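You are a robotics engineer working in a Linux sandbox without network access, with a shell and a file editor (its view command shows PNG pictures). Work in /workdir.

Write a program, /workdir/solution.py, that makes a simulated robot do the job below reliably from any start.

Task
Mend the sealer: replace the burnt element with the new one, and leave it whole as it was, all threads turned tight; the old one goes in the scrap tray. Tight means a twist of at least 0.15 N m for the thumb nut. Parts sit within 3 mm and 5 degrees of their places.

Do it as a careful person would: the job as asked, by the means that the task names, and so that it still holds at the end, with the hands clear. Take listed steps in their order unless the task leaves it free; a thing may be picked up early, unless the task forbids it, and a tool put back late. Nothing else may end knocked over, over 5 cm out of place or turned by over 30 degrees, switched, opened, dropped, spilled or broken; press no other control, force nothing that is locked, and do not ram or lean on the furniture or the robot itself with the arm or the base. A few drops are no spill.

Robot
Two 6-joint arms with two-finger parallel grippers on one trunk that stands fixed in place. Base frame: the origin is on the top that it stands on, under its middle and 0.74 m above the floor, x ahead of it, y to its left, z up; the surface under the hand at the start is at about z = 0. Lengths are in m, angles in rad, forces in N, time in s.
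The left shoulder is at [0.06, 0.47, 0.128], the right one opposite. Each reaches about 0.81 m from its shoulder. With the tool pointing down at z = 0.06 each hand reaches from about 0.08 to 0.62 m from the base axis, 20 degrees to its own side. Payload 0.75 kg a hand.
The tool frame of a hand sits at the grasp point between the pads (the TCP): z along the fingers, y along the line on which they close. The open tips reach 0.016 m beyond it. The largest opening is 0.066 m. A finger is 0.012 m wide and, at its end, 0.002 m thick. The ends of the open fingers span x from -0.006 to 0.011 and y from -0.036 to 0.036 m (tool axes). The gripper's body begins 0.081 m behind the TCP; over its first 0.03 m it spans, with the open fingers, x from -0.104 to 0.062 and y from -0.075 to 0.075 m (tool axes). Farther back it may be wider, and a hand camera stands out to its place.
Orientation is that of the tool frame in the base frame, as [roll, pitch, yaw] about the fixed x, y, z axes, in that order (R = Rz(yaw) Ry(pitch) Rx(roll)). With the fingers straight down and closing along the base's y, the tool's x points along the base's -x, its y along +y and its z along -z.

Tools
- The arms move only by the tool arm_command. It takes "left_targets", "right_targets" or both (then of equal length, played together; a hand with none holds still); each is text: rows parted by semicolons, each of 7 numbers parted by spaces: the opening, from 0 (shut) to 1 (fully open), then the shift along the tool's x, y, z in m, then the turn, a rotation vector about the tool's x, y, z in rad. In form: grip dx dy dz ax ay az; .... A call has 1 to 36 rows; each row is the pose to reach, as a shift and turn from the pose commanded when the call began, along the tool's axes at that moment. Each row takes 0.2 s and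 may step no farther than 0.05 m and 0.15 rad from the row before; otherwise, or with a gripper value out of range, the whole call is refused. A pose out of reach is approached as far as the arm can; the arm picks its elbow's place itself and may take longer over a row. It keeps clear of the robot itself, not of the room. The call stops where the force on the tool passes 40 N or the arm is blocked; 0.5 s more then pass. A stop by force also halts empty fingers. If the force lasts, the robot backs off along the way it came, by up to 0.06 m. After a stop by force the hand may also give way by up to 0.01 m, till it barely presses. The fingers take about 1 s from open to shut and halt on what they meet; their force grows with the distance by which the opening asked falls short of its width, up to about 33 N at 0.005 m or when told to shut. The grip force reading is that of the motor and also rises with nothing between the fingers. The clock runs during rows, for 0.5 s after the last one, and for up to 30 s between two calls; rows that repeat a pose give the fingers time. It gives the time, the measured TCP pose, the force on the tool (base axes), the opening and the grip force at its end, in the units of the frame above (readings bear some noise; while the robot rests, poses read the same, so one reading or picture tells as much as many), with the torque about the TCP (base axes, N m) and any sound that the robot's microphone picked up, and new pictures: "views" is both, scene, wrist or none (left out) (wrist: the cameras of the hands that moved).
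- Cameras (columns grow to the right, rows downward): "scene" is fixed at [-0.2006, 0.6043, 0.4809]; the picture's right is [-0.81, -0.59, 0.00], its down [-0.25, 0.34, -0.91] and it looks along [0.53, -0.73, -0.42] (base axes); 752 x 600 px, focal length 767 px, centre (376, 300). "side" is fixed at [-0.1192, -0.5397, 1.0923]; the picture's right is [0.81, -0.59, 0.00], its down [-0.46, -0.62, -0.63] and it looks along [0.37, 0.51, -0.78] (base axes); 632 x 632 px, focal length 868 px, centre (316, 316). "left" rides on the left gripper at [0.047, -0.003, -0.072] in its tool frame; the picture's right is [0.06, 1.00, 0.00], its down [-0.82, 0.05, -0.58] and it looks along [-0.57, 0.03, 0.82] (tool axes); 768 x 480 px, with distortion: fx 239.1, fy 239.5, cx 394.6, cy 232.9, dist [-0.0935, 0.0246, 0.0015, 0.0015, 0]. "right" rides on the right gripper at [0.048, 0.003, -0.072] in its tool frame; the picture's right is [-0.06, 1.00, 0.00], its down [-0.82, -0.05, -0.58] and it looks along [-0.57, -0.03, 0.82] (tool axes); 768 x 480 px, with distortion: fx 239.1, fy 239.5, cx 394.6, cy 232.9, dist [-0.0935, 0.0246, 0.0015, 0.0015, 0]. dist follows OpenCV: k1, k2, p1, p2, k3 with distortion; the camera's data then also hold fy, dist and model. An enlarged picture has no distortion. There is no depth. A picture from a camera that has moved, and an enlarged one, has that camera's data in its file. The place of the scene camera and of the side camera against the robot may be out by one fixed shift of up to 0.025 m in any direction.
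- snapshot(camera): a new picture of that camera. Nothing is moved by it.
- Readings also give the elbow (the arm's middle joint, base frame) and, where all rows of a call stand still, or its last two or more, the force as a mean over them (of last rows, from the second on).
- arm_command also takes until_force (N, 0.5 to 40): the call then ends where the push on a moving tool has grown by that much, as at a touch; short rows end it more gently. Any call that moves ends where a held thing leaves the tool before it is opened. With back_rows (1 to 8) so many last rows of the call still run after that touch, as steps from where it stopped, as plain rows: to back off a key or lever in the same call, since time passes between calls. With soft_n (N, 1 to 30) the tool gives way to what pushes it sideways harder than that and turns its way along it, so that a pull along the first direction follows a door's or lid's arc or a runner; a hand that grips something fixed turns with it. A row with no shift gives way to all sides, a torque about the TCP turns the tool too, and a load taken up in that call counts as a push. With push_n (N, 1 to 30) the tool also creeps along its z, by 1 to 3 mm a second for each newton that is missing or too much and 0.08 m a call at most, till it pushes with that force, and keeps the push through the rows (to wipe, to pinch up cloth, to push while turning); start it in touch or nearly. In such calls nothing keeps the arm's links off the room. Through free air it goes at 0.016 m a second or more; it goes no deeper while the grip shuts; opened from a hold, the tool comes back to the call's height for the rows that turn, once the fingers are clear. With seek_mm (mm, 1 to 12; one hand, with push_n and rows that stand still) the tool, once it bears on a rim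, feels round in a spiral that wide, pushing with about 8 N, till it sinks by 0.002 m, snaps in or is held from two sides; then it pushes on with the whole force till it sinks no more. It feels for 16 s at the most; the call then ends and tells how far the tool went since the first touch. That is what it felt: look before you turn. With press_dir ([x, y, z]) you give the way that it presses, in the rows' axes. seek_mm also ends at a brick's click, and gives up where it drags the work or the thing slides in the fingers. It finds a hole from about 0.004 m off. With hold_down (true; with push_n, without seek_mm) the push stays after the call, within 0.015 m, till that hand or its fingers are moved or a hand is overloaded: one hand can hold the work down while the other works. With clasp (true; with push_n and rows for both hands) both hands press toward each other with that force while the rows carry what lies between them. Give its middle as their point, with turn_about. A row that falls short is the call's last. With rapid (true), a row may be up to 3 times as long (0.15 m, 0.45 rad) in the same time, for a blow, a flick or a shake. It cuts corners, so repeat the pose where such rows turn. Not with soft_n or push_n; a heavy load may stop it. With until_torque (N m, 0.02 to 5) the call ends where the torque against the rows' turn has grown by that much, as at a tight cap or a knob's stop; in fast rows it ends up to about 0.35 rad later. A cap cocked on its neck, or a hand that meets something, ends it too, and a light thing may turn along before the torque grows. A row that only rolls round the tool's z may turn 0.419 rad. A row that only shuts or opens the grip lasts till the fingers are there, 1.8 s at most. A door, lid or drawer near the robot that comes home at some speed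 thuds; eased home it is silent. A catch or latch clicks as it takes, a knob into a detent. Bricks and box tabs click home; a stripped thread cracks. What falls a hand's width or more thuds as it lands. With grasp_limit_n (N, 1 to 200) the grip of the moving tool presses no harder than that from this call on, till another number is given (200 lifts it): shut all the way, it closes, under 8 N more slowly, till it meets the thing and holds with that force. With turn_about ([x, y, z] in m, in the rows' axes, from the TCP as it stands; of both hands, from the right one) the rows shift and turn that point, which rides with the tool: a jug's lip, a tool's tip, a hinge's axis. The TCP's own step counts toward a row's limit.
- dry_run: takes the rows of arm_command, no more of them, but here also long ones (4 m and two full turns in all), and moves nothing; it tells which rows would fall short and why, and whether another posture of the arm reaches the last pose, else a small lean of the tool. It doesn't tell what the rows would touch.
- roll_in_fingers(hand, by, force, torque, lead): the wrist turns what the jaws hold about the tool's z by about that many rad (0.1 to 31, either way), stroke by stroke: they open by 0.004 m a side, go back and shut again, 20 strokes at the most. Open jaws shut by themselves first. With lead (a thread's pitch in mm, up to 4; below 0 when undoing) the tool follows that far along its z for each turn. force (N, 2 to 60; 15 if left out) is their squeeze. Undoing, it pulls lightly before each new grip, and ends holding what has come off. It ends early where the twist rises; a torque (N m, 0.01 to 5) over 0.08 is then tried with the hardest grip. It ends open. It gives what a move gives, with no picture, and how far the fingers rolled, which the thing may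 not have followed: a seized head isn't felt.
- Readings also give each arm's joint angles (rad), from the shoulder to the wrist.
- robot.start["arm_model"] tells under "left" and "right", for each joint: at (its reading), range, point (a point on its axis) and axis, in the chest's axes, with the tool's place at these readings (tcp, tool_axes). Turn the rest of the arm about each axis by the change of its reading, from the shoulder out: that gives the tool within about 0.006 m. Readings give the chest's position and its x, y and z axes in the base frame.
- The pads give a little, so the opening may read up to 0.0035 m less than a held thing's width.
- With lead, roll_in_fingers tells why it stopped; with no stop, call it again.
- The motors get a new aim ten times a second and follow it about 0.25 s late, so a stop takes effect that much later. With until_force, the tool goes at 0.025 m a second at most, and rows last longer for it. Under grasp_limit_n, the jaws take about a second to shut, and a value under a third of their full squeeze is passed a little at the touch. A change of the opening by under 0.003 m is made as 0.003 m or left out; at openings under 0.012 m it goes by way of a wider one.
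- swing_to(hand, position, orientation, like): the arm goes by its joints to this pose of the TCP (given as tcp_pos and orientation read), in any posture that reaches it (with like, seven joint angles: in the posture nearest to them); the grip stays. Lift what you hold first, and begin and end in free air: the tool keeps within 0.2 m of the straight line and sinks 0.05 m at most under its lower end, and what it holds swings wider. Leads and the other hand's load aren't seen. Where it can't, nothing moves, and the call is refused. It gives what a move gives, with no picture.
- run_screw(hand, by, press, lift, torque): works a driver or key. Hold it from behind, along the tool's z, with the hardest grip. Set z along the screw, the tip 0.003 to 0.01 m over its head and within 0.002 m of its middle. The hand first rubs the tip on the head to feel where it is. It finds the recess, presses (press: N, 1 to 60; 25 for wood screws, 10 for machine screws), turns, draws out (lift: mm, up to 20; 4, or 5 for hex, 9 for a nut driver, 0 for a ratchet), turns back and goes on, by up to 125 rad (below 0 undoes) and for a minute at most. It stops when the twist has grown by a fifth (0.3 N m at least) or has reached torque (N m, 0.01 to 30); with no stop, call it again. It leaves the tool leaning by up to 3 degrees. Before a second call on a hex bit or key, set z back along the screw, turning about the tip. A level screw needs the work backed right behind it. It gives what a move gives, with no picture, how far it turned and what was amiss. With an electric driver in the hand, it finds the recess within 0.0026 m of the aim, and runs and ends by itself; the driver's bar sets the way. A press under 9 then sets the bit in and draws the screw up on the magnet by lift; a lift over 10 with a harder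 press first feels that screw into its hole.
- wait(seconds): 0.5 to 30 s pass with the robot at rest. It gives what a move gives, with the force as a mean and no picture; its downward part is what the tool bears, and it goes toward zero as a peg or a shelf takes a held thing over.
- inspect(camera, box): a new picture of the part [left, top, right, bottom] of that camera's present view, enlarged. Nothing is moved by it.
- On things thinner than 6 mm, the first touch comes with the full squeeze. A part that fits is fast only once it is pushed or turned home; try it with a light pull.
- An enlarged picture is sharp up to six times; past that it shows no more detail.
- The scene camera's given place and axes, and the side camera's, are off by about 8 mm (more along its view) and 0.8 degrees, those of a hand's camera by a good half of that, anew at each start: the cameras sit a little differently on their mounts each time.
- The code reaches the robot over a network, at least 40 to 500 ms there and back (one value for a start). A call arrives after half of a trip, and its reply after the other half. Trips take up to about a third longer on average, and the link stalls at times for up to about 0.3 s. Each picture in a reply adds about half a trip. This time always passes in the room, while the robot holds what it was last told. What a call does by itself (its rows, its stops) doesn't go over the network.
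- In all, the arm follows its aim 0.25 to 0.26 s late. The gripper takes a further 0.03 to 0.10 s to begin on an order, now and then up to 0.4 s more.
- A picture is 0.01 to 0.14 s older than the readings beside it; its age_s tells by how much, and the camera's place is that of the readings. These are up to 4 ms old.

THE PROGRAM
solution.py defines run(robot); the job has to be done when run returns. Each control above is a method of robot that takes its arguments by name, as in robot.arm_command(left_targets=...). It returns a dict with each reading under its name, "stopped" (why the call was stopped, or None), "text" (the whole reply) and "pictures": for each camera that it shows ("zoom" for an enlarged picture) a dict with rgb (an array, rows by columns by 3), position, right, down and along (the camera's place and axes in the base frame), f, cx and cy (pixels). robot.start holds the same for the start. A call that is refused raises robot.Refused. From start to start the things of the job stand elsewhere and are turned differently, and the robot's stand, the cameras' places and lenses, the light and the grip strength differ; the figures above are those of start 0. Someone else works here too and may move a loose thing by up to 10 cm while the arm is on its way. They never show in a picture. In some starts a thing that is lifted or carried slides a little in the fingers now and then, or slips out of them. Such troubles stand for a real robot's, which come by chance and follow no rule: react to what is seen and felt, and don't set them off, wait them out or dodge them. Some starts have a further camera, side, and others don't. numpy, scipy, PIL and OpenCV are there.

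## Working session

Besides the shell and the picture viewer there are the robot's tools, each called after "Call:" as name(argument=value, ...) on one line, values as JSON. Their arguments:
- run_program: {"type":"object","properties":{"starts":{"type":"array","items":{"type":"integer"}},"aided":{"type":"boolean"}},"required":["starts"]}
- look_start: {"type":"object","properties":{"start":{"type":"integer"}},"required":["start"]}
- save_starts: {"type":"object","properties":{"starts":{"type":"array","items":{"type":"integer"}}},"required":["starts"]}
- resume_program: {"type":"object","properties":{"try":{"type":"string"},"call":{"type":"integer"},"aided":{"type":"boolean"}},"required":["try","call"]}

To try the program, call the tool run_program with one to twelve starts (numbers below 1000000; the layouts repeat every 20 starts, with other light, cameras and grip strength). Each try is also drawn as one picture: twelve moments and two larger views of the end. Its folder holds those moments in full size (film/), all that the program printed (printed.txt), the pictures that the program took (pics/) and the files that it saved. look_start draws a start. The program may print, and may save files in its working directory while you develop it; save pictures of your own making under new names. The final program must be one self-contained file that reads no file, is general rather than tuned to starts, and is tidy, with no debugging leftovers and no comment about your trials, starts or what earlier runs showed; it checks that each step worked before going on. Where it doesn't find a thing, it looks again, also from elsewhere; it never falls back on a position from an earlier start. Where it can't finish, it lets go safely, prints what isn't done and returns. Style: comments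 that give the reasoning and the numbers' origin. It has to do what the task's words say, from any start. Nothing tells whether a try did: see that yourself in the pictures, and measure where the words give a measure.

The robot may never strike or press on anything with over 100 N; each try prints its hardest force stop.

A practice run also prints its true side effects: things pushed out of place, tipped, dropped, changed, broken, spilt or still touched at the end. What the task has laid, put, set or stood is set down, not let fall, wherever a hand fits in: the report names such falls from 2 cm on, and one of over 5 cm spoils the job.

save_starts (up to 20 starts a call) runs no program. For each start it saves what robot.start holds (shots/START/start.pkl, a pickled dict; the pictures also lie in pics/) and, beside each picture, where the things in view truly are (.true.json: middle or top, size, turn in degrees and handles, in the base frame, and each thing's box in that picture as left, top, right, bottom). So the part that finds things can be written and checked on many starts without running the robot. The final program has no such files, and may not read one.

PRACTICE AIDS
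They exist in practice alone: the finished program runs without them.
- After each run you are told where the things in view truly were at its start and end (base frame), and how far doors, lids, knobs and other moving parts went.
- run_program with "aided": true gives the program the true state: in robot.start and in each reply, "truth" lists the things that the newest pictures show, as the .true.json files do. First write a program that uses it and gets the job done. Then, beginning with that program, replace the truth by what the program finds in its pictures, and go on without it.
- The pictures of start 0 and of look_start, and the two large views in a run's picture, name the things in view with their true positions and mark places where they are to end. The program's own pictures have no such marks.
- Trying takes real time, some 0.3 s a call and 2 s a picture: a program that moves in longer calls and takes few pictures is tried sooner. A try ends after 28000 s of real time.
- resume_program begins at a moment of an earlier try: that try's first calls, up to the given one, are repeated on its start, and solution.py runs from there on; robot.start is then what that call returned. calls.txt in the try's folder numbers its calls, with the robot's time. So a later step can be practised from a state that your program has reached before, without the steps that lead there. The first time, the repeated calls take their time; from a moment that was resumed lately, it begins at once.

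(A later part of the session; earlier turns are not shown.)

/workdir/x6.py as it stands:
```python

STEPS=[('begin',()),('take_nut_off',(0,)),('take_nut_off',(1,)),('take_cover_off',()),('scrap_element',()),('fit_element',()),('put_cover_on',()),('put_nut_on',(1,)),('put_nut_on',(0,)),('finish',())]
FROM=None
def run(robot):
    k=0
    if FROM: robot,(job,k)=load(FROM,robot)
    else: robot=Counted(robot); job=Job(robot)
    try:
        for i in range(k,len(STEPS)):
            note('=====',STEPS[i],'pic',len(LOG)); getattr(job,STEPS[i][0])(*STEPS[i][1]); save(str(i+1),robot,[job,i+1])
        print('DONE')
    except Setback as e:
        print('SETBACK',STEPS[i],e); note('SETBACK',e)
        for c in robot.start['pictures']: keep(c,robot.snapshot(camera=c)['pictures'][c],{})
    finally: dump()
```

View /workdir/my/m.png

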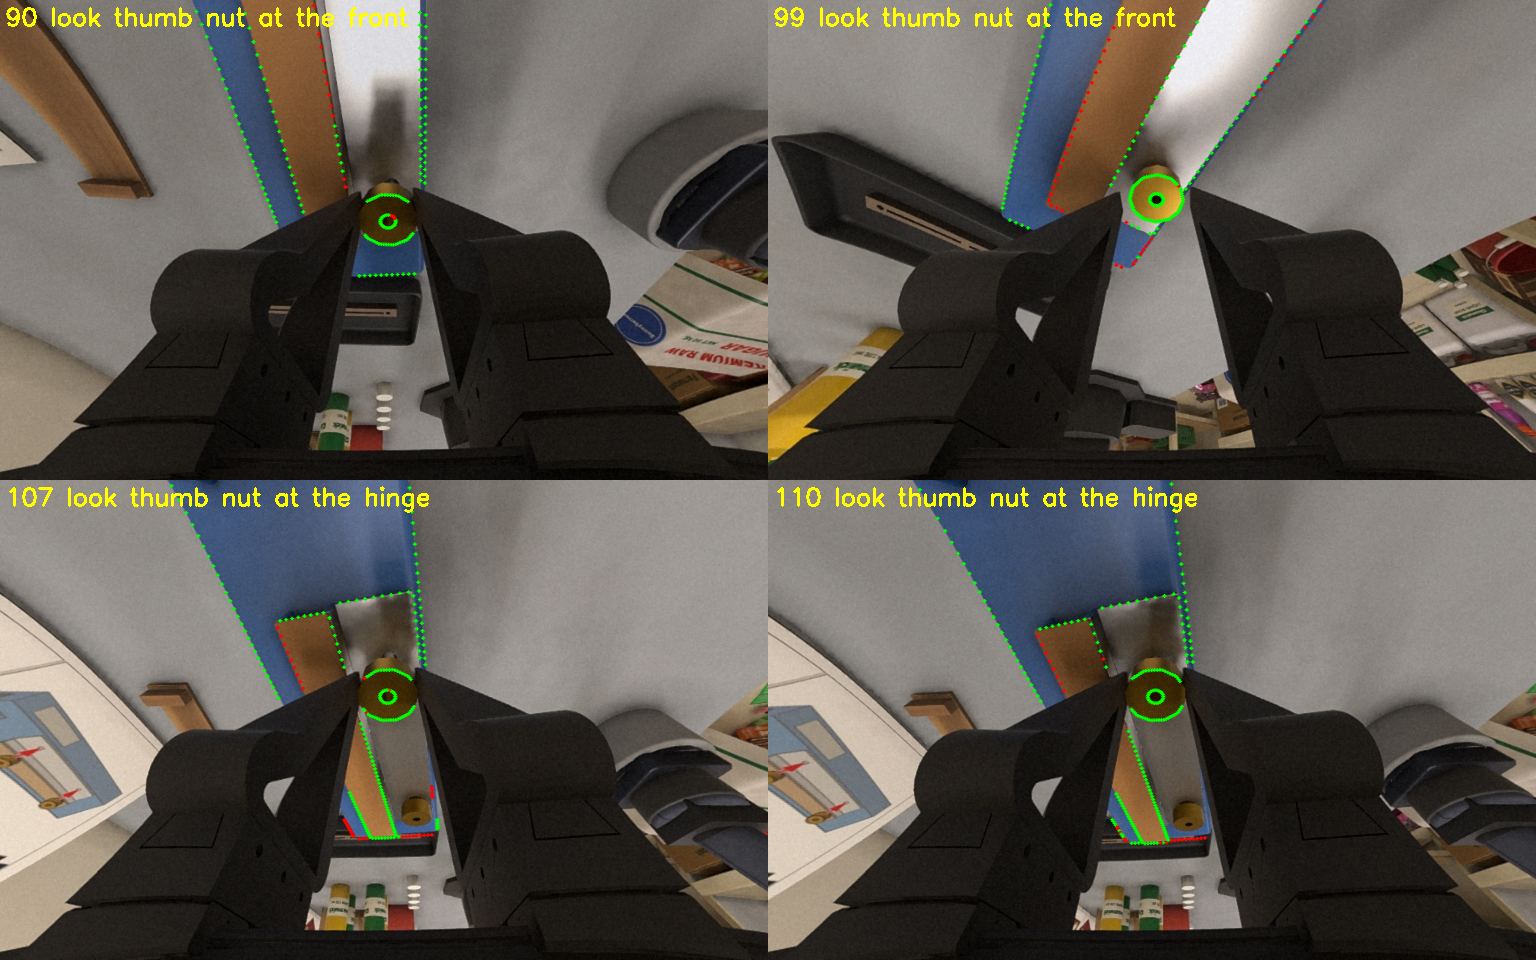

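```bash
cd /workdir; sed -n 150,253p runs/017_start5/notes.txt | sed 's/  measure new element/ m/; s/share //; s/-0\.0/0/g; s/0\.0\b/0/g; s/ reach [0-9]*//; s/TRUE/T/' | cut -c1-135 | sed -n '14,72p'
```

```text
look 51 r 0.50 n 5 moved [0 0 0] [165.2 -8.0 36.8][-1.2 -0.6] gap 30
 m 1.00 207 [169.4 30.5 25.9][-0.1 0 -3.1] moved [0.1 -0.3 0][0 0 0] T [175.9 25.7] top 25 yaw -5 tilt 0
  settle 2.3 [0 0 0 -12.8 -3.7 5.1] miss [2.3 1.9 -10.6 1.8 0.4 1.2] -> 2.9
  settle 2.9 [0 0 9.3 -8.0 0 0] miss [2.0 0.8 7.9 -2.3 -2.9 -0.6] -> 2.2
  settle 2.1 [0 0 -9.2 -3.3 4.7 5.2] miss [0.1 -1.3 4.3 -0.1 -2.7 0.5] -> 0.8
  grasp off by [0.1 0.1 0.4][-0.1 1.4 0.1]
  gap [12.9]
look 52 r 1.00 n 23 moved [0 0 0] [166.8 -7.1 53.5][-0.2 -1.6] gap 12.9
 m 0.98 188 [168.8 32.3 41.3][-0.3 0.1 -2.8] moved [-0.3 0.7 0][0 0 0.2] T [174.9 26.7] top 41 yaw -4 tilt 0
look 53 r 0.72 n 72 moved [11.1 3.3 2.0] [11.0 -36.8 111.4][1.4 0.2] gap 12.9
 m 0.96 184 [14.7 2.8 100.4][1.5 -1.5 -4.8] moved [0.1 0 0][0 0 0] T [16.9 1.8] top 98 yaw -5 tilt 0
look 54 r 0.68 n 53 moved [0.2 0.1 0] [-1.0 -38.9 95.7][0.2 -0.5] gap 12.9
 m 0.97 188 [-0.6 0.9 84.3][0.8 -0.3 -0.4] moved [0 0 0.1][0 0 0] T [0.7 0.4] top 83 yaw -1 tilt 1
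  settle 1.7 [0 -3.2 0 -5.7 0 -4.6] miss [0.9 2.1 3.3 -1.6 -4.4 1.0] -> 1.1
  settle 1.1 [0 -4.1 0 0 0 0] miss [0.7 0.3 7.2 0.6 -7.9 2.4] -> 1.7
  settle 1.7 [0 -4.1 0 -2.4 -2.5 0] miss [5.1 -5.4 4.9 -7.2 -8.5 5.6] -> 1.7
  settle 1.7 [0 0 0 -4.2 2.4 2.8] miss [0.4 -1.3 2.2 0.9 3.0 0.7] -> 2.1
look 55 r 0.68 n 54 moved [-0.1 0.1 -0.2] [-1.3 -40.1 97.3][1.6 -0.4] gap 12.9
 m 0.97 189 [-0.7 -0.4 86.7][2.1 -1.6 -0.2] moved [0.1 -0.1 0.7][1.2 0 -0.1] T [0.6 -0.6] top 85 yaw -1 tilt 1
  settle 2.5 [0 25.6 -39.0 0 46.3 -2.7] miss [-0.9 -3.2 5.3 1.1 -5.5 1.5] -> 0.7
look 56 r 0.73 n 57 moved [0.1 0 0] [-0.3 -39.2 97.2][0.6 -1.8] gap 12.9
 m 0.97 188 [0.2 0.3 85.8][0.4 -0.6 -0.3] moved [0 0.1 0.2][-0.2 0 0] T [1.6 -0.7] top 85 yaw -1 tilt 1
  aim [-0.1 -0.2 -0.4][-0.2 -0.2 -0.3] hover [5.5]
look 57 r 0.70 n 57 moved [0.5 0 -0.2] [-0.8 -38.6 88.1][-0.1 -2.6] gap 12.9
 m 0.86 167 [0 12.1 77.2][0.9 0 -0.6] moved [0.3 11.3 1.1][1.2 0 -0.3] T [0.7 0.4] top 81 yaw -1 tilt 3
  NOT MOUNTED [4.2] [-0.4 -0.4 13.2]
look 58 r 0.70 n 62 moved [-0.1 0 -0.2] [-0.6 -38.3 92.1][0.2 -2.2] gap 12.9
 m 0.88 169 [0.1 5.6 82.4][2.9 -0.3 -0.5] moved [-0.1 -6.8 1.0][1.7 0 0.1] T [1.7 0.3] top 86 yaw -1 tilt 3
  settle 7.7 [0 0 -15.4 -16.3 42.3 -5.0] miss [0.5 0.5 -4.8 0 3.4 -3.1] -> 1.4
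  settle 1.4 [0 0 0 0 3.8 5.0] miss [0.8 -0.8 0.7 0 2.2 -0.1] -> 1.5
  settle 1.5 [0 0 0 -3.3 -3.3 0] miss [-0.2 -1.3 1.2 0.7 1.7 -0.4] -> 1.3
  settle 1.3 [0 3.5 0 0 -4.1 0] miss [-0.3 0.2 1.9 1.0 -6.8 -2.6] -> 1.3
look 59 r 0.78 n 63 moved [-0.1 0 -0.1] [0.3 -42.5 96.0][0.2 -4.0] gap 12.9
 m 0.93 181 [0.4 -3.6 85.9][2.2 -0.2 0.2] moved [-0.1 -4.7 1.1][1.0 0 0.1] T [1.3 -3.6] top 86 yaw 0 tilt 2
  settle 6.1 [0 31.3 -48.5 12.8 49.6 0] miss [-0.4 -1.5 4.3 9.5 -4.1 -0.8] -> 2.7
  settle 2.8 [0 0 0 -9.0 0 0] miss [-1.6 -1.0 -0.7 2.8 1.3 -0.9] -> 1.3
  settle 1.3 [0 0 0 0 0 -2.0] miss [-1.0 1.1 -2.0 -2.9 1.5 1.8] -> 2.1
  settle 2.1 [14.3 0 0 -24.1 0 20] miss [-3.8 -0.6 1.4 0.2 -2.3 -3.4] -> 2.4
look 60 r 0.77 n 65 moved [0.1 -0.4 -0.1] [1.5 -39.5 96.4][-0.2 -5.8] gap 12.9
 m 0.94 183 [1.7 -1.0 85.0][0.3 0.1 -0.1] moved [0 -0.1 0][0 0 0] T [2.5 -1.8] top 85 yaw -1 tilt 2
  settle 3.0 [0 0 0 9.3 -2.4 -4.9] miss [0.9 0.4 0.5 3.1 -2.4 0.4] -> 1.6
  settle 1.6 [0 0 0 -5.0 0 0] miss [0.1 -0.3 1.0 -7.7 -0.4 1.4] -> 2.3
  settle 2.3 [0 0 0 7.7 0 0] miss [1.9 0.4 -0.8 -1.0 -0.2 0.1] -> 1.2
  settle 1.3 [0 0 0 -3.3 0 0] miss [1.8 0.1 1.8 -1.6 -0.2 1.1] -> 1.2
look 61 r 0.78 n 62 moved [0.2 0 0] [-0.1 -37.9 95.4][-0.1 -5.7] gap 12.9
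 m 0.94 183 [0 0.7 84.2][0.4 0.1 0.2] moved [0 0.1 0][-0.1 0 0] T [0.7 0.4] top 84 yaw 0 tilt 2
  settle 1.0 [0 0 0 0 0 4.2] miss [0.6 -1.8 3.3 2.4 1.1 -0.2] -> 2.3
  settle 2.3 [0 -3.5 0 -5.1 -4.4 0] miss [0.6 -0.3 3.2 0.7 -1.3 -0.4] -> 1.3
  settle 1.3 [0 0 0 0 -3.0 3.3] miss [0.9 0.5 4.1 1.0 4.8 1.6] -> 3.7
  settle 3.7 [0 -4.6 0 -4.7 -9.9 0] miss [3.0 5.9 0.3 0.8 -2.4 1.9] -> 2.5
  aim [-1.0 1.1 -0.2][0.3 -0.2 0] hover [2.6]
look 62 r 0.77 n 60 moved [0.2 -0.1 0] [-1.2 -36.1 92.2][0.4 -5.6] gap 12.9
 m 0.92 178 [-0.9 2.3 81.4][1.1 -0.4 0] moved [0.1 -0.1 0.3][0.6 0 0] T [-0.1 2.5] top 81 yaw -1 tilt 1
  NOT MOUNTED [8.4] [-3.6 -5.6 13.7]
look 63 r 0.78 n 61 moved [0 0.1 -0.1] [-1.6 -35.9 93.9][0.5 -5.5] gap 12.9
 m 0.92 178 [-1.2 2.6 83.2][1.2 -0.5 0] moved [0 0 0][0 0 0] T [-0.1 2.5] top 83 yaw -1 tilt 1
  settle 3.8 [0 -5.6 0 -11.9 5.6 0] miss [-0.2 4.2 -0.5 -3.2 6.0 1.7] -> 2.4
  settle 2.4 [0 -3.9 0 3.8 -5.0 0] miss [-0.2 3.1 -1.7 6.4 3.1 -2.9] -> 1.9
  settle 1.9 [0 0 0 -5.7 0 3.4] miss [-0.2 0.3 -0.7 0.5 -0.4 1.7] -> 0.7
```

```bash
cd /workdir && ls && cat build.sh && wc -l src/*.py x6.py && cat src/a_geom.py src/dev.py
```

```text
base.py
build.sh
kin.py
lab.py
last.py
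last.sh
lib0.py
mod0.py
mont.py
my
notes.txt
pics
runs
shots
show.sh
solution.py
src
src_old
start0
t1.py
t10.py
t11.py
t12.py
t13.py
t2.py
t3.py
t4.py
t5.py
t6.py
t7.py
t8.py
t9.py
vis.py
x0.py
x1.py
x2.py
x3.py
x4.py
x5.py
x6.py
x7.py
#!/bin/sh
cat src/a_geom.py src/dev.py src/b_vision.py src/c_shapes.py src/d_hand.py src/e_job.py "$@" > solution.py
   94 src/a_geom.py
  268 src/b_vision.py
  122 src/c_shapes.py
  324 src/d_hand.py
   86 src/dev.py
  433 src/e_job.py
   15 x6.py
 1342 total
import itertools

import cv2
import numpy as np
from scipy.ndimage import gaussian_filter1d
from scipy.spatial.transform import Rotation

MM = 0.001
DEG = np.pi / 180
X, Y, Z = np.eye(3)


class Setback(Exception):
    """A step did not work; it may when it is tried again."""


# ---------------------------------------------------------------------------------------------
# Poses (4 x 4 matrices)
# ---------------------------------------------------------------------------------------------

def rot(vector):
    return Rotation.from_rotvec(vector).as_matrix()


def rotvec(matrix):
    return Rotation.from_matrix(matrix).as_rotvec()


def pose(place=(0, 0, 0), axes=np.eye(3)):
    result = np.eye(4)
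    result[:3, :3] = axes
    result[:3, 3] = place
    return result


def squared_up(axes):
    """The rotation nearest to three rounded axes, given as rows."""
    u, _, v = np.linalg.svd(np.array(axes, float).T)
    return u @ v


def inv(t):
    return pose(-t[:3, :3].T @ t[:3, 3], t[:3, :3].T)


def apply(t, points):
    return np.asarray(points, float) @ t[:3, :3].T + t[:3, 3]


def small(six):
    """The pose for a shift and a rotation vector."""
    return pose(six[:3], rot(six[3:]))


def six(t):
    return np.r_[t[:3, 3], rotvec(t[:3, :3])]


def twist(a, b):
    """Shift and turn from pose a to pose b, along the axes of their common frame."""
    return np.r_[b[:3, 3] - a[:3, 3], rotvec(b[:3, :3] @ a[:3, :3].T)]


def raised(t, height):
    return pose(height * Z) @ t


def unit(v):
    return v / (np.linalg.norm(v, axis=-1, keepdims=True) + 1e-12)


def flat(place, yaw=0.0):
    """A level pose."""
    return pose(place, rot(yaw * Z))


def yaw_of(t):
    return np.arctan2(t[1, 0], t[0, 0])


def wrapped(angle, period):
    return (angle + period / 2) % period - period / 2


def tilt_of(t):
    return np.arccos(np.clip(t[2, 2], -1, 1))


def downward(place, yaw=0.0, lean=0.0):
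    """Tool pose with the fingers down. At yaw 0 they close along y and the camera looks toward +x;
    lean swings the fingertips away from the camera's side, about the line on which they close."""
    return pose(place, rot(yaw * Z) @ np.diag([-1.0, 1.0, -1.0]) @ rot(-lean * Y))


import pickle
np.set_printoptions(precision=4,suppress=True,linewidth=170)
LOG=[]; MOVES=[]; SETTLES=[]
def keep(name,pic,d,**kw): LOG.append((name,pic,dict({k:v for k,v in d.items() if k not in ('pictures','text')},**kw)))
def dump(): [e[2].pop('hold',0) for e in LOG]; pickle.dump(LOG,open('log.pkl','wb')); pickle.dump((MOVES,SETTLES),open('moves.pkl','wb'))
def mm(v): return '['+' '.join('%.1f'%x for x in np.ravel(v)*1e3)+']'
def dg(v): return '['+' '.join('%.1f'%x for x in np.degrees(np.ravel(v)))+']'
def ps(t): return mm(t[:3,3])+dg(rotvec(t[:3,:3]))
def tl(t): return mm(t[:3,3])+dg(t[:2,2])
def overlay(fit,view,im=None,scale=1):
    if im is None: im=cv2.resize(view.rgb[:,:,::-1].astype(np.uint8),None,fx=scale,fy=scale,interpolation=cv2.INTER_CUBIC)
    sightings,error,limit,seen=fit.dev; k=0
    for s in sightings:
        n=len(s[1])
        if s[0] is view and id(view) in seen:
            edges,ins,st=seen[id(view)]; inl=np.zeros(len(ins),bool); inl[np.where(st)[0]]=(abs(error)<limit)[k:k+n]
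            for p,o,i in zip(view.pixels(apply(fit.pose,edges.points)),ins,inl):
                if o: cv2.circle(im,tuple(((p+.5)*scale*8-4).astype(int)),8,(0,255,0) if i else (0,0,255),-1,cv2.LINE_AA,3)
        k+=n
    return im
def residuals(fit):
    sightings,error,limit,seen=fit.dev; names=np.concatenate([seen[id(s[0])][0].names[seen[id(s[0])][2]] for s in sightings])
    return ' '.join('%s %.1f'%(k,np.median(error[names==k])) for k in sorted(set(names)))
class Counted:
    def __init__(s,r,n=0): s.r,s.n,s.start,s.Refused,s.truth=r,n,r.start,r.Refused,{t['name']:t for t in r.start.get('truth',[])}
    def __getattr__(s,k):
        f=getattr(s.r,k)
        def g(**kw):
            s.n+=1; d=f(**kw)
            s.truth.update({t['name']:t for t in d.get('truth',[]) or []}); s.last=d
            if d.get('truth'): s.nuts=[t for t in d['truth'] if t['name']=='thumb nut']
            if 'sound' in d.get('text','') or 'heard' in d.get('text',''): note('SOUND',[l for l in d['text'].split('\n') if 'sound' in l or 'heard' in l])
            return d
        return g
def plain(o):
    if isinstance(o,Counted): return ('@robot',)
    if isinstance(o,(Fit,View)): return None
    if isinstance(o,dict): return {k:plain(v) for k,v in o.items()}
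    if type(o) is list: return [plain(v) for v in o]
    if callable(o) and getattr(o,'__name__',None) in globals(): return ('@fn',o.__name__)
    if type(o).__module__==Counted.__module__ and hasattr(o,'__dict__') and not callable(o):
        if id(o) in SEEN: return ('@ref',id(o))
        SEEN.add(id(o)); return ('@obj',type(o).__name__,id(o),plain(o.__dict__))
    return o
def revive(o,robot,refs):
    if type(o) is tuple and o and type(o[0]) is str:
        if o[0]=='@robot': return robot
        if o[0]=='@fn': return globals()[o[1]]
        if o[0]=='@ref': return refs[o[1]]
        if o[0]=='@obj':
            c=globals()[o[1]]; x=refs[o[2]]=c.__new__(c); x.__dict__.update(revive(o[3],robot,refs)); return x
    if isinstance(o,dict): return {k:revive(v,robot,refs) for k,v in o.items()}
    if type(o) is list: return [revive(v,robot,refs) for v in o]
    return o
SEEN=set()
def save(name,robot,things):
    SEEN.clear(); st=dict(robot.start); 
    pickle.dump((robot.n,st,plain(things)),open('ck_%s.pkl'%name,'wb')); note('CHECKPOINT',name,'call',robot.n)
def load(path,robot):
    n,st,things=pickle.load(open(path,'rb')); r=Counted(robot,n); r.start=st
    return r,revive(things,r,{})

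NOTES=open('notes.txt','w')
def note(*a): print(*a,file=NOTES,flush=True)
detail=note
def shown(name,view,hand,fit):
    key=id(view)
    if not (LOG and LOG[-1][2].get('key')==key):
        LOG.append(('',view.picture,dict(key=key,camera=view.camera,dots=[],hold=view)))
        if len(LOG)>1: LOG[-2][2].pop('hold',None)
    d=LOG[-1][2]; LOG[-1]=((LOG[-1][0]+' '+name).strip(),LOG[-1][1],d)
    if hand: d.update(tool=hand.tool,gap=hand.gap,q=hand.q)
    sightings,error,limit,seen=fit.dev
    if id(view) in seen:
        edges,ins,st=seen[id(view)]
        if len(error)==st.sum():
            inl=np.zeros(len(ins),bool); inl[np.where(st)[0]]=abs(error)<limit
            P=np.eye(4) if hand and view.steady else fit.pose
            d['dots'].append((view.pixels(apply(P,edges.points))[ins],inl[ins]))
def truth_of(robot,part):
    T=getattr(robot,'truth',{}); n={'cover':'element cover'}.get(part.name,part.name)
    if 'nut' in n: n='thumb nut'
    if n not in T or 'spare sealer' not in T: return ''
    s=T['spare sealer']; S=flat([*s['centre'][:2],0],(s['yaw']+90)*DEG)@pose([.006,.025,0]); t=T[n]
    if 'nut' in n and robot.__dict__.get('nuts'): t=min(robot.nuts,key=lambda t:np.linalg.norm(apply(inv(S),t['centre'])-part.place))
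    return 'TRUE %s top %.0f yaw %.0f tilt %.0f'%(mm(apply(inv(S),t['centre'])[:2]),t['foot_top_z'][1]*1e3,t['yaw']-s['yaw'],t['tilt'])
```

```bash
cd /workdir && cat src/b_vision.py
```

```text
# ---------------------------------------------------------------------------------------------
# Pictures, and fitting the edges of a known shape to them
# ---------------------------------------------------------------------------------------------

class View:
    """One picture with its lens. `camera` is the camera's pose, at first as the robot gives it."""

    def __init__(self, picture):
        self.rgb = picture['rgb'].astype(np.float32)
        self.height, self.width = self.rgb.shape[:2]
        self.focal = np.array([picture['f'], picture.get('fy', picture['f'])])
        self.centre = np.array([picture['cx'], picture['cy']])
        self.dist = np.array(picture.get('dist', np.zeros(5)), float)
        self.camera = pose(picture['position'],
                           squared_up([picture['right'], picture['down'], picture['along']]))
        self.blocked = np.zeros((self.height, self.width), bool)
        self.close = False

    def project(self, points):
        """Pixels of points given in the camera's frame."""
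        z = np.maximum(points[..., 2], 1e-4)
        x, y = np.clip(points[..., 0] / z, -4, 4), np.clip(points[..., 1] / z, -4, 4)
        k1, k2, p1, p2, k3 = self.dist
        r = x * x + y * y
        gain = 1 + r * (k1 + r * (k2 + r * k3))
        return np.stack([x * gain + 2 * p1 * x * y + p2 * (r + 2 * x * x),
                         y * gain + p1 * (r + 2 * y * y) + 2 * p2 * x * y], -1) * self.focal + self.centre

    def pixels(self, points):
        return self.project(apply(inv(self.camera), points))

    def rays(self, pixels):
        """Lines of sight through pixels, along the axes of the frame that the camera stands in."""
        lens = np.array([[self.focal[0], 0, self.centre[0]], [0, self.focal[1], self.centre[1]], [0, 0, 1]])
        xy = cv2.undistortPointsIter(np.asarray(pixels, float).reshape(-1, 1, 2), lens, self.dist,
                                     None, None, (cv2.TERM_CRITERIA_COUNT, 20, 0))[:, 0]
        return np.c_[xy, np.ones(len(xy))] @ self.camera[:3, :3].T

    def on_level(self, pixels, height):
        rays, eye = self.rays(pixels), self.camera[:3, 3]
        return eye + rays * ((height - eye[2]) / np.minimum(rays[:, 2], -1e-3))[:, None]

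    def clear(self, pixels, margin=4):
        """Which pixels lie in the picture and are not behind the fingers."""
        u, v = np.moveaxis(np.round(pixels).astype(int), -1, 0)
        inside = (u >= margin) & (v >= margin) & (u < self.width - margin) & (v < self.height - margin)
        return inside & ~self.blocked[np.clip(v, 0, self.height - 1), np.clip(u, 0, self.width - 1)]

    def colours(self, pixels):
        grid = np.clip(pixels, -9, 9999).astype(np.float32)
        return cv2.remap(self.rgb, grid[..., 0], grid[..., 1], cv2.INTER_LINEAR, borderMode=cv2.BORDER_REPLICATE)


# An edge is known by a quality that is greater inside the shape than outside. All are ratios, so
# that the brightness of the light drops out; the constants keep dark pixels' grain in check.

def blue(rgb):
    return (rgb[..., 2] - rgb[..., 0]) / (rgb.sum(-1) + 25)


def warm(rgb):
    return -blue(rgb)


def light(rgb):
    return 0.3 * np.log(rgb.sum(-1) + 30)


def dark(rgb):
    return -light(rgb)


def behind(points, eye, low, high):
    """Which points the box from low to high hides from the eye."""
    sight = np.where(abs(points - eye) < 1e-9, 1e-9, points - eye)
    a, b = (np.array(low) - eye) / sight, (np.array(high) - eye) / sight
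    enter, leave = np.minimum(a, b).max(1), np.maximum(a, b).min(1)
    return (enter < leave) & (enter < 0.999) & (leave > 0)


class Edges:
    """Points along a shape's edges, each with the edge's direction, its outward side and its quality."""

    def __init__(self):
        self.points, self.along, self.outward = np.zeros((3, 0, 3))
        self.quality = np.zeros(0, object)
        self.names = np.zeros(0, object)  # DEV
        self.name = ''  # DEV

    def add(self, points, along, outward, quality):
        self.points = np.r_[self.points, points]
        self.along = np.r_[self.along, np.broadcast_to(along, points.shape)]
        self.outward = np.r_[self.outward, np.broadcast_to(outward, points.shape)]
        self.quality = np.r_[self.quality, np.full(len(points), quality, object)]
        self.names = np.r_[self.names, np.full(len(points), self.name, object)]  # DEV

    def keep(self, which):
        self.points, self.along = self.points[which], self.along[which]
        self.outward, self.quality = self.outward[which], self.quality[which]
        self.names = self.names[which]  # DEV
        return self

    def include(self, other, placed):
        self.add(apply(placed, other.points), other.along @ placed[:3, :3].T, other.outward @ placed[:3, :3].T, other.quality)
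        self.names[len(self.names) - len(other.names):] = other.names  # DEV

    def line(self, a, b, outward, quality, step=3 * MM):
        a, b = np.array(a, float), np.array(b, float)
        count = max(2, int(np.linalg.norm(b - a) / step))
        self.add(a + (b - a) * (np.arange(count)[:, None] + 0.5) / count, unit(b - a), outward, quality)

    def rectangle(self, low, high, height, quality, step=4 * MM):
        corners = np.array([[low[0], low[1], height], [high[0], low[1], height],
                            [high[0], high[1], height], [low[0], high[1], height]])
        for a, b in zip(corners, np.roll(corners, -1, 0)):
            self.name = self.name[:4] + ''.join('-.+'[int(c) + 1] for c in np.round(np.cross(unit(b - a), Z)))  # DEV
            self.line(a, b, np.cross(unit(b - a), Z), quality, min(step, np.linalg.norm(b - a) / 6))

    def circle(self, centre, radius, quality, count=16):
        angles = np.arange(count) * 2 * np.pi / count
        outward = np.c_[np.cos(angles), np.sin(angles), 0 * angles]
        self.add(np.array(centre) + radius * outward, np.cross(Z, outward), outward, quality)

    def outline(self, low, high, radius, eye, quality, step=4 * MM, foot=True):
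        """The outline, seen from the eye, of a box whose edges are rounded by the radius."""
        core = np.array([np.array(low) + radius, np.array(high) - radius])
        for axis, si, sj in itertools.product(range(3), (0, 1), (0, 1)):
            i, j = (axis + 1) % 3, (axis + 2) % 3
            corner = np.zeros(3)
            corner[[i, j]] = 2 * si - 1, 2 * sj - 1
            a = np.where(corner > 0, core[1], core[0])
            facing = corner * (eye - a) > radius
            if facing[i] == facing[j] or (corner[2] < 0 and not foot):
                continue
            sight = (eye - a) * abs(corner)
            sine = radius / np.linalg.norm(sight)
            normal = np.cross(np.eye(3)[axis], unit(sight))
            normal = normal * np.sign(normal @ corner) * np.sqrt(1 - sine ** 2) + unit(sight) * sine
            a = a + radius * normal
            self.name = self.name[:4] + ''.join('-.+'[int(c) + 1] for c in corner)  # DEV
            length = (core[1] - core[0]) * (1 - abs(corner))
            if length.max() > step:
                self.line(a, a + length, normal, quality, min(step, length.max() / 8))


def find_edges(view, edges, to_camera, reach):
    """Search up to `reach` pixels to both sides of each edge point for a step in its quality.
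    Gives the pixels found, the edges' normals there, which points are in sight and which had a step."""
    points = apply(to_camera, edges.points)
    pixels = view.project(points)
    along = unit(view.project(points + 1e-4 * edges.along @ to_camera[:3, :3].T) - pixels)
    outward = view.project(points + 1e-4 * edges.outward @ to_camera[:3, :3].T) - pixels
    normal = np.c_[along[:, 1], -along[:, 0]]
    normal *= np.sign((outward * normal).sum(1))[:, None]
    offsets = np.arange(-reach - 2, reach + 2.01, 0.5)
    probes = pixels[:, None] + offsets[None, :, None] * normal[:, None]
    rgb = sum(view.colours(probes + k * along[:, None]) for k in (-1, 0, 1)) / 3
    value = np.zeros(rgb.shape[:2], np.float32)
    for quality in set(edges.quality):
        value[edges.quality == quality] = quality(rgb[edges.quality == quality])
    step = gaussian_filter1d(value[:, :-8] - value[:, 8:], 1.0, axis=1)
    # Of two like steps the one nearer to the expected place wins.
    score = np.where(view.clear(probes[:, 4:-4]), step * (1 - 0.4 * (offsets[4:-4] / reach) ** 2), -1)
    best, rows = score.argmax(1), np.arange(len(points))
    # The ratios shift a blurred edge toward its darker side; the change of colour itself does not.
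    window = best[:, None] + np.arange(9)
    near = rgb[rows[:, None], window]
    change = np.maximum((np.diff(near, axis=1) * (near[:, -1:] - near[:, :1])).sum(-1), 0) ** 2 + 1e-9
    offset = (change * (offsets[window[:, :-1]] + 0.25)).sum(1) / change.sum(1)
    in_sight = view.clear(pixels) & (points[:, 2] > 0.02)
    return pixels + offset[:, None] * normal, normal, in_sight, in_sight & (score[rows, best] > 0.03)


class Fit:
    """The pose of a shape that lays its edges on those in the pictures.

    shape(eye) gives the edges to be seen from a point in the shape's frame. The pose starts at
    `start` and is drawn toward `expected` as the covariance `spread` (shift and turn along the
    shape's own axes) says. The search narrows from `reach` pixels of a plain picture to two.
    `share` is the part of the edge points in sight that lie on an edge, `count` their number."""

    def __init__(self, views, shape, expected, spread, reach=8, start=None):
        self.pose = expected if start is None else start
        stiffness = np.linalg.inv(spread)
        reaches = [reach]
        while reaches[-1] > 1.5:
            reaches.append(reaches[-1] * 0.65)
        for reach in reaches + reaches[-1:]:
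            sightings = [self.sight(view, shape, reach) for view in views]
            for tolerance in (1.2, 0.8, 0.5, 0.35):
                slope, error, limit = self.errors(sightings, tolerance)
                # Errors along one edge go together, so a point counts as if good to 1.5 pixels only.
                weight = np.maximum(0, 1 - (error / limit) ** 2) ** 2 / (1.5 + 0.2 * reach) ** 2
                information = slope.T @ (slope * weight[:, None]) + stiffness
                pull = slope.T @ (weight * error) + stiffness @ six(inv(self.pose) @ expected)
                self.pose = self.pose @ small(np.linalg.solve(information, pull))
        self.spread = np.linalg.inv(information)
        self.count = int((abs(error) < limit).sum())
        self.share = self.count / max(1, sum(s[-1] for s in sightings))
        self.dev = sightings, error, limit, self.seen  # DEV

    def sight(self, view, shape, reach):
        zoom = max(1.0, view.focal[0] / 239) if view.close else 1.0
        edges = shape(apply(inv(self.pose), view.camera[:3, 3]))
        if len(edges.points) == 0:
            return view, edges.points, np.zeros((0, 2)), np.zeros((0, 2)), 1, zoom, 0
        reach = int(np.ceil(max(2, reach * zoom)))
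        found, normal, in_sight, stepped = find_edges(view, edges, inv(view.camera) @ self.pose, reach)
        self.seen = getattr(self, 'seen', {}); self.seen[id(view)] = (edges, in_sight, stepped)  # DEV
        return view, edges.points[stepped], found[stepped], normal[stepped], reach, zoom, in_sight.sum()

    def errors(self, sightings, tolerance):
        slopes, errors, limits = [], [], []
        for view, points, found, normal, reach, zoom, _ in sightings:
            to_camera = inv(view.camera) @ self.pose
            placed = apply(to_camera, points)
            pixels = view.project(placed)
            shift = np.stack([((view.project(placed + 1e-6 * axis) - pixels) * normal).sum(1) / 1e-6
                              for axis in to_camera[:3, :3].T], 1)
            slopes.append(np.c_[shift, np.cross(points, shift)])
            errors.append(((found - pixels) * normal).sum(1))
            limits.append(np.full(len(points), max(1.2 * np.sqrt(zoom), reach * tolerance)))
        return np.concatenate(slopes), np.concatenate(errors), np.concatenate(limits)


def spread_of(shift, turn):
    """A covariance from standard deviations; each is one number or three."""
    return np.diag(np.r_[np.broadcast_to(shift, 3), np.broadcast_to(turn, 3)] ** 2)



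def search(view, edges, expected, radius, swing, blur, hidden=None):
    """The level poses at which an outline, laid at the expected height, best matches a picture.

    They lie within `radius` and `swing` of the expected pose and are good to about `blur`. Each edge point
    votes with the step in its quality across the edge; the votes are capped so that no one stark edge wins."""
    sight = expected[:3, 3] - view.camera[:3, 3]
    cell, span = blur / 1.5, np.linalg.norm(edges.points[:, :2], axis=1).max()
    margin = (abs(edges.points[:, 2]).max() + 2 * blur) * np.linalg.norm(sight) / abs(sight[2])
    n, rim = int(radius / cell), int((span + margin) / cell) + 2
    ticks = np.arange(-n - rim, n + rim + 1) * cell
    grid = expected[:3, 3] + ticks[:, None, None] * X + ticks[None, :, None] * Y
    pixels = view.pixels(grid)
    clear = view.clear(pixels)
    if hidden:
        clear &= ~hidden(grid.reshape(-1, 3)).reshape(clear.shape)
    rgb = view.colours(pixels)
    values = {quality: np.where(clear, quality(rgb), np.nan).astype(np.float32) for quality in set(edges.quality)}
    some = slice(None, None, max(1, len(edges.points) // 70))
    steps = int(swing * span / blur)
    best, best_yaw = np.full((2, 2 * n + 1, 2 * n + 1), -1.0)
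    for yaw in yaw_of(expected) + np.linspace(-swing, swing, 2 * steps + 1) * (steps > 0):
        inner, outer = ((edges.points + side * blur * edges.outward)[some] @ rot(yaw * Z).T for side in (-1, 1))
        # Edges below the top are seen where the line of sight to them meets its level.
        inner, outer = (np.round((p - p[:, 2:] * sight / sight[2]) / cell).astype(int) + rim for p in (inner, outer))
        score = np.zeros(best.shape, np.float32)
        for quality, (i, j, _), (k, m, _) in zip(edges.quality[some], inner, outer):
            step = values[quality][i:i + 2 * n + 1, j:j + 2 * n + 1] - values[quality][k:k + 2 * n + 1, m:m + 2 * n + 1]
            score += np.where(step == step, np.clip(step, -0.08, 0.08), 0)
        best_yaw[score > best] = yaw
        best = np.maximum(best, score)
    poses = []
    for _ in range(4):
        i, j = np.unravel_index(best.argmax(), best.shape)
        poses.append(flat(grid[i + rim, j + rim], best_yaw[i, j]))
        best[max(0, i - 4):i + 5, max(0, j - 4):j + 5] = -1
    return poses
```

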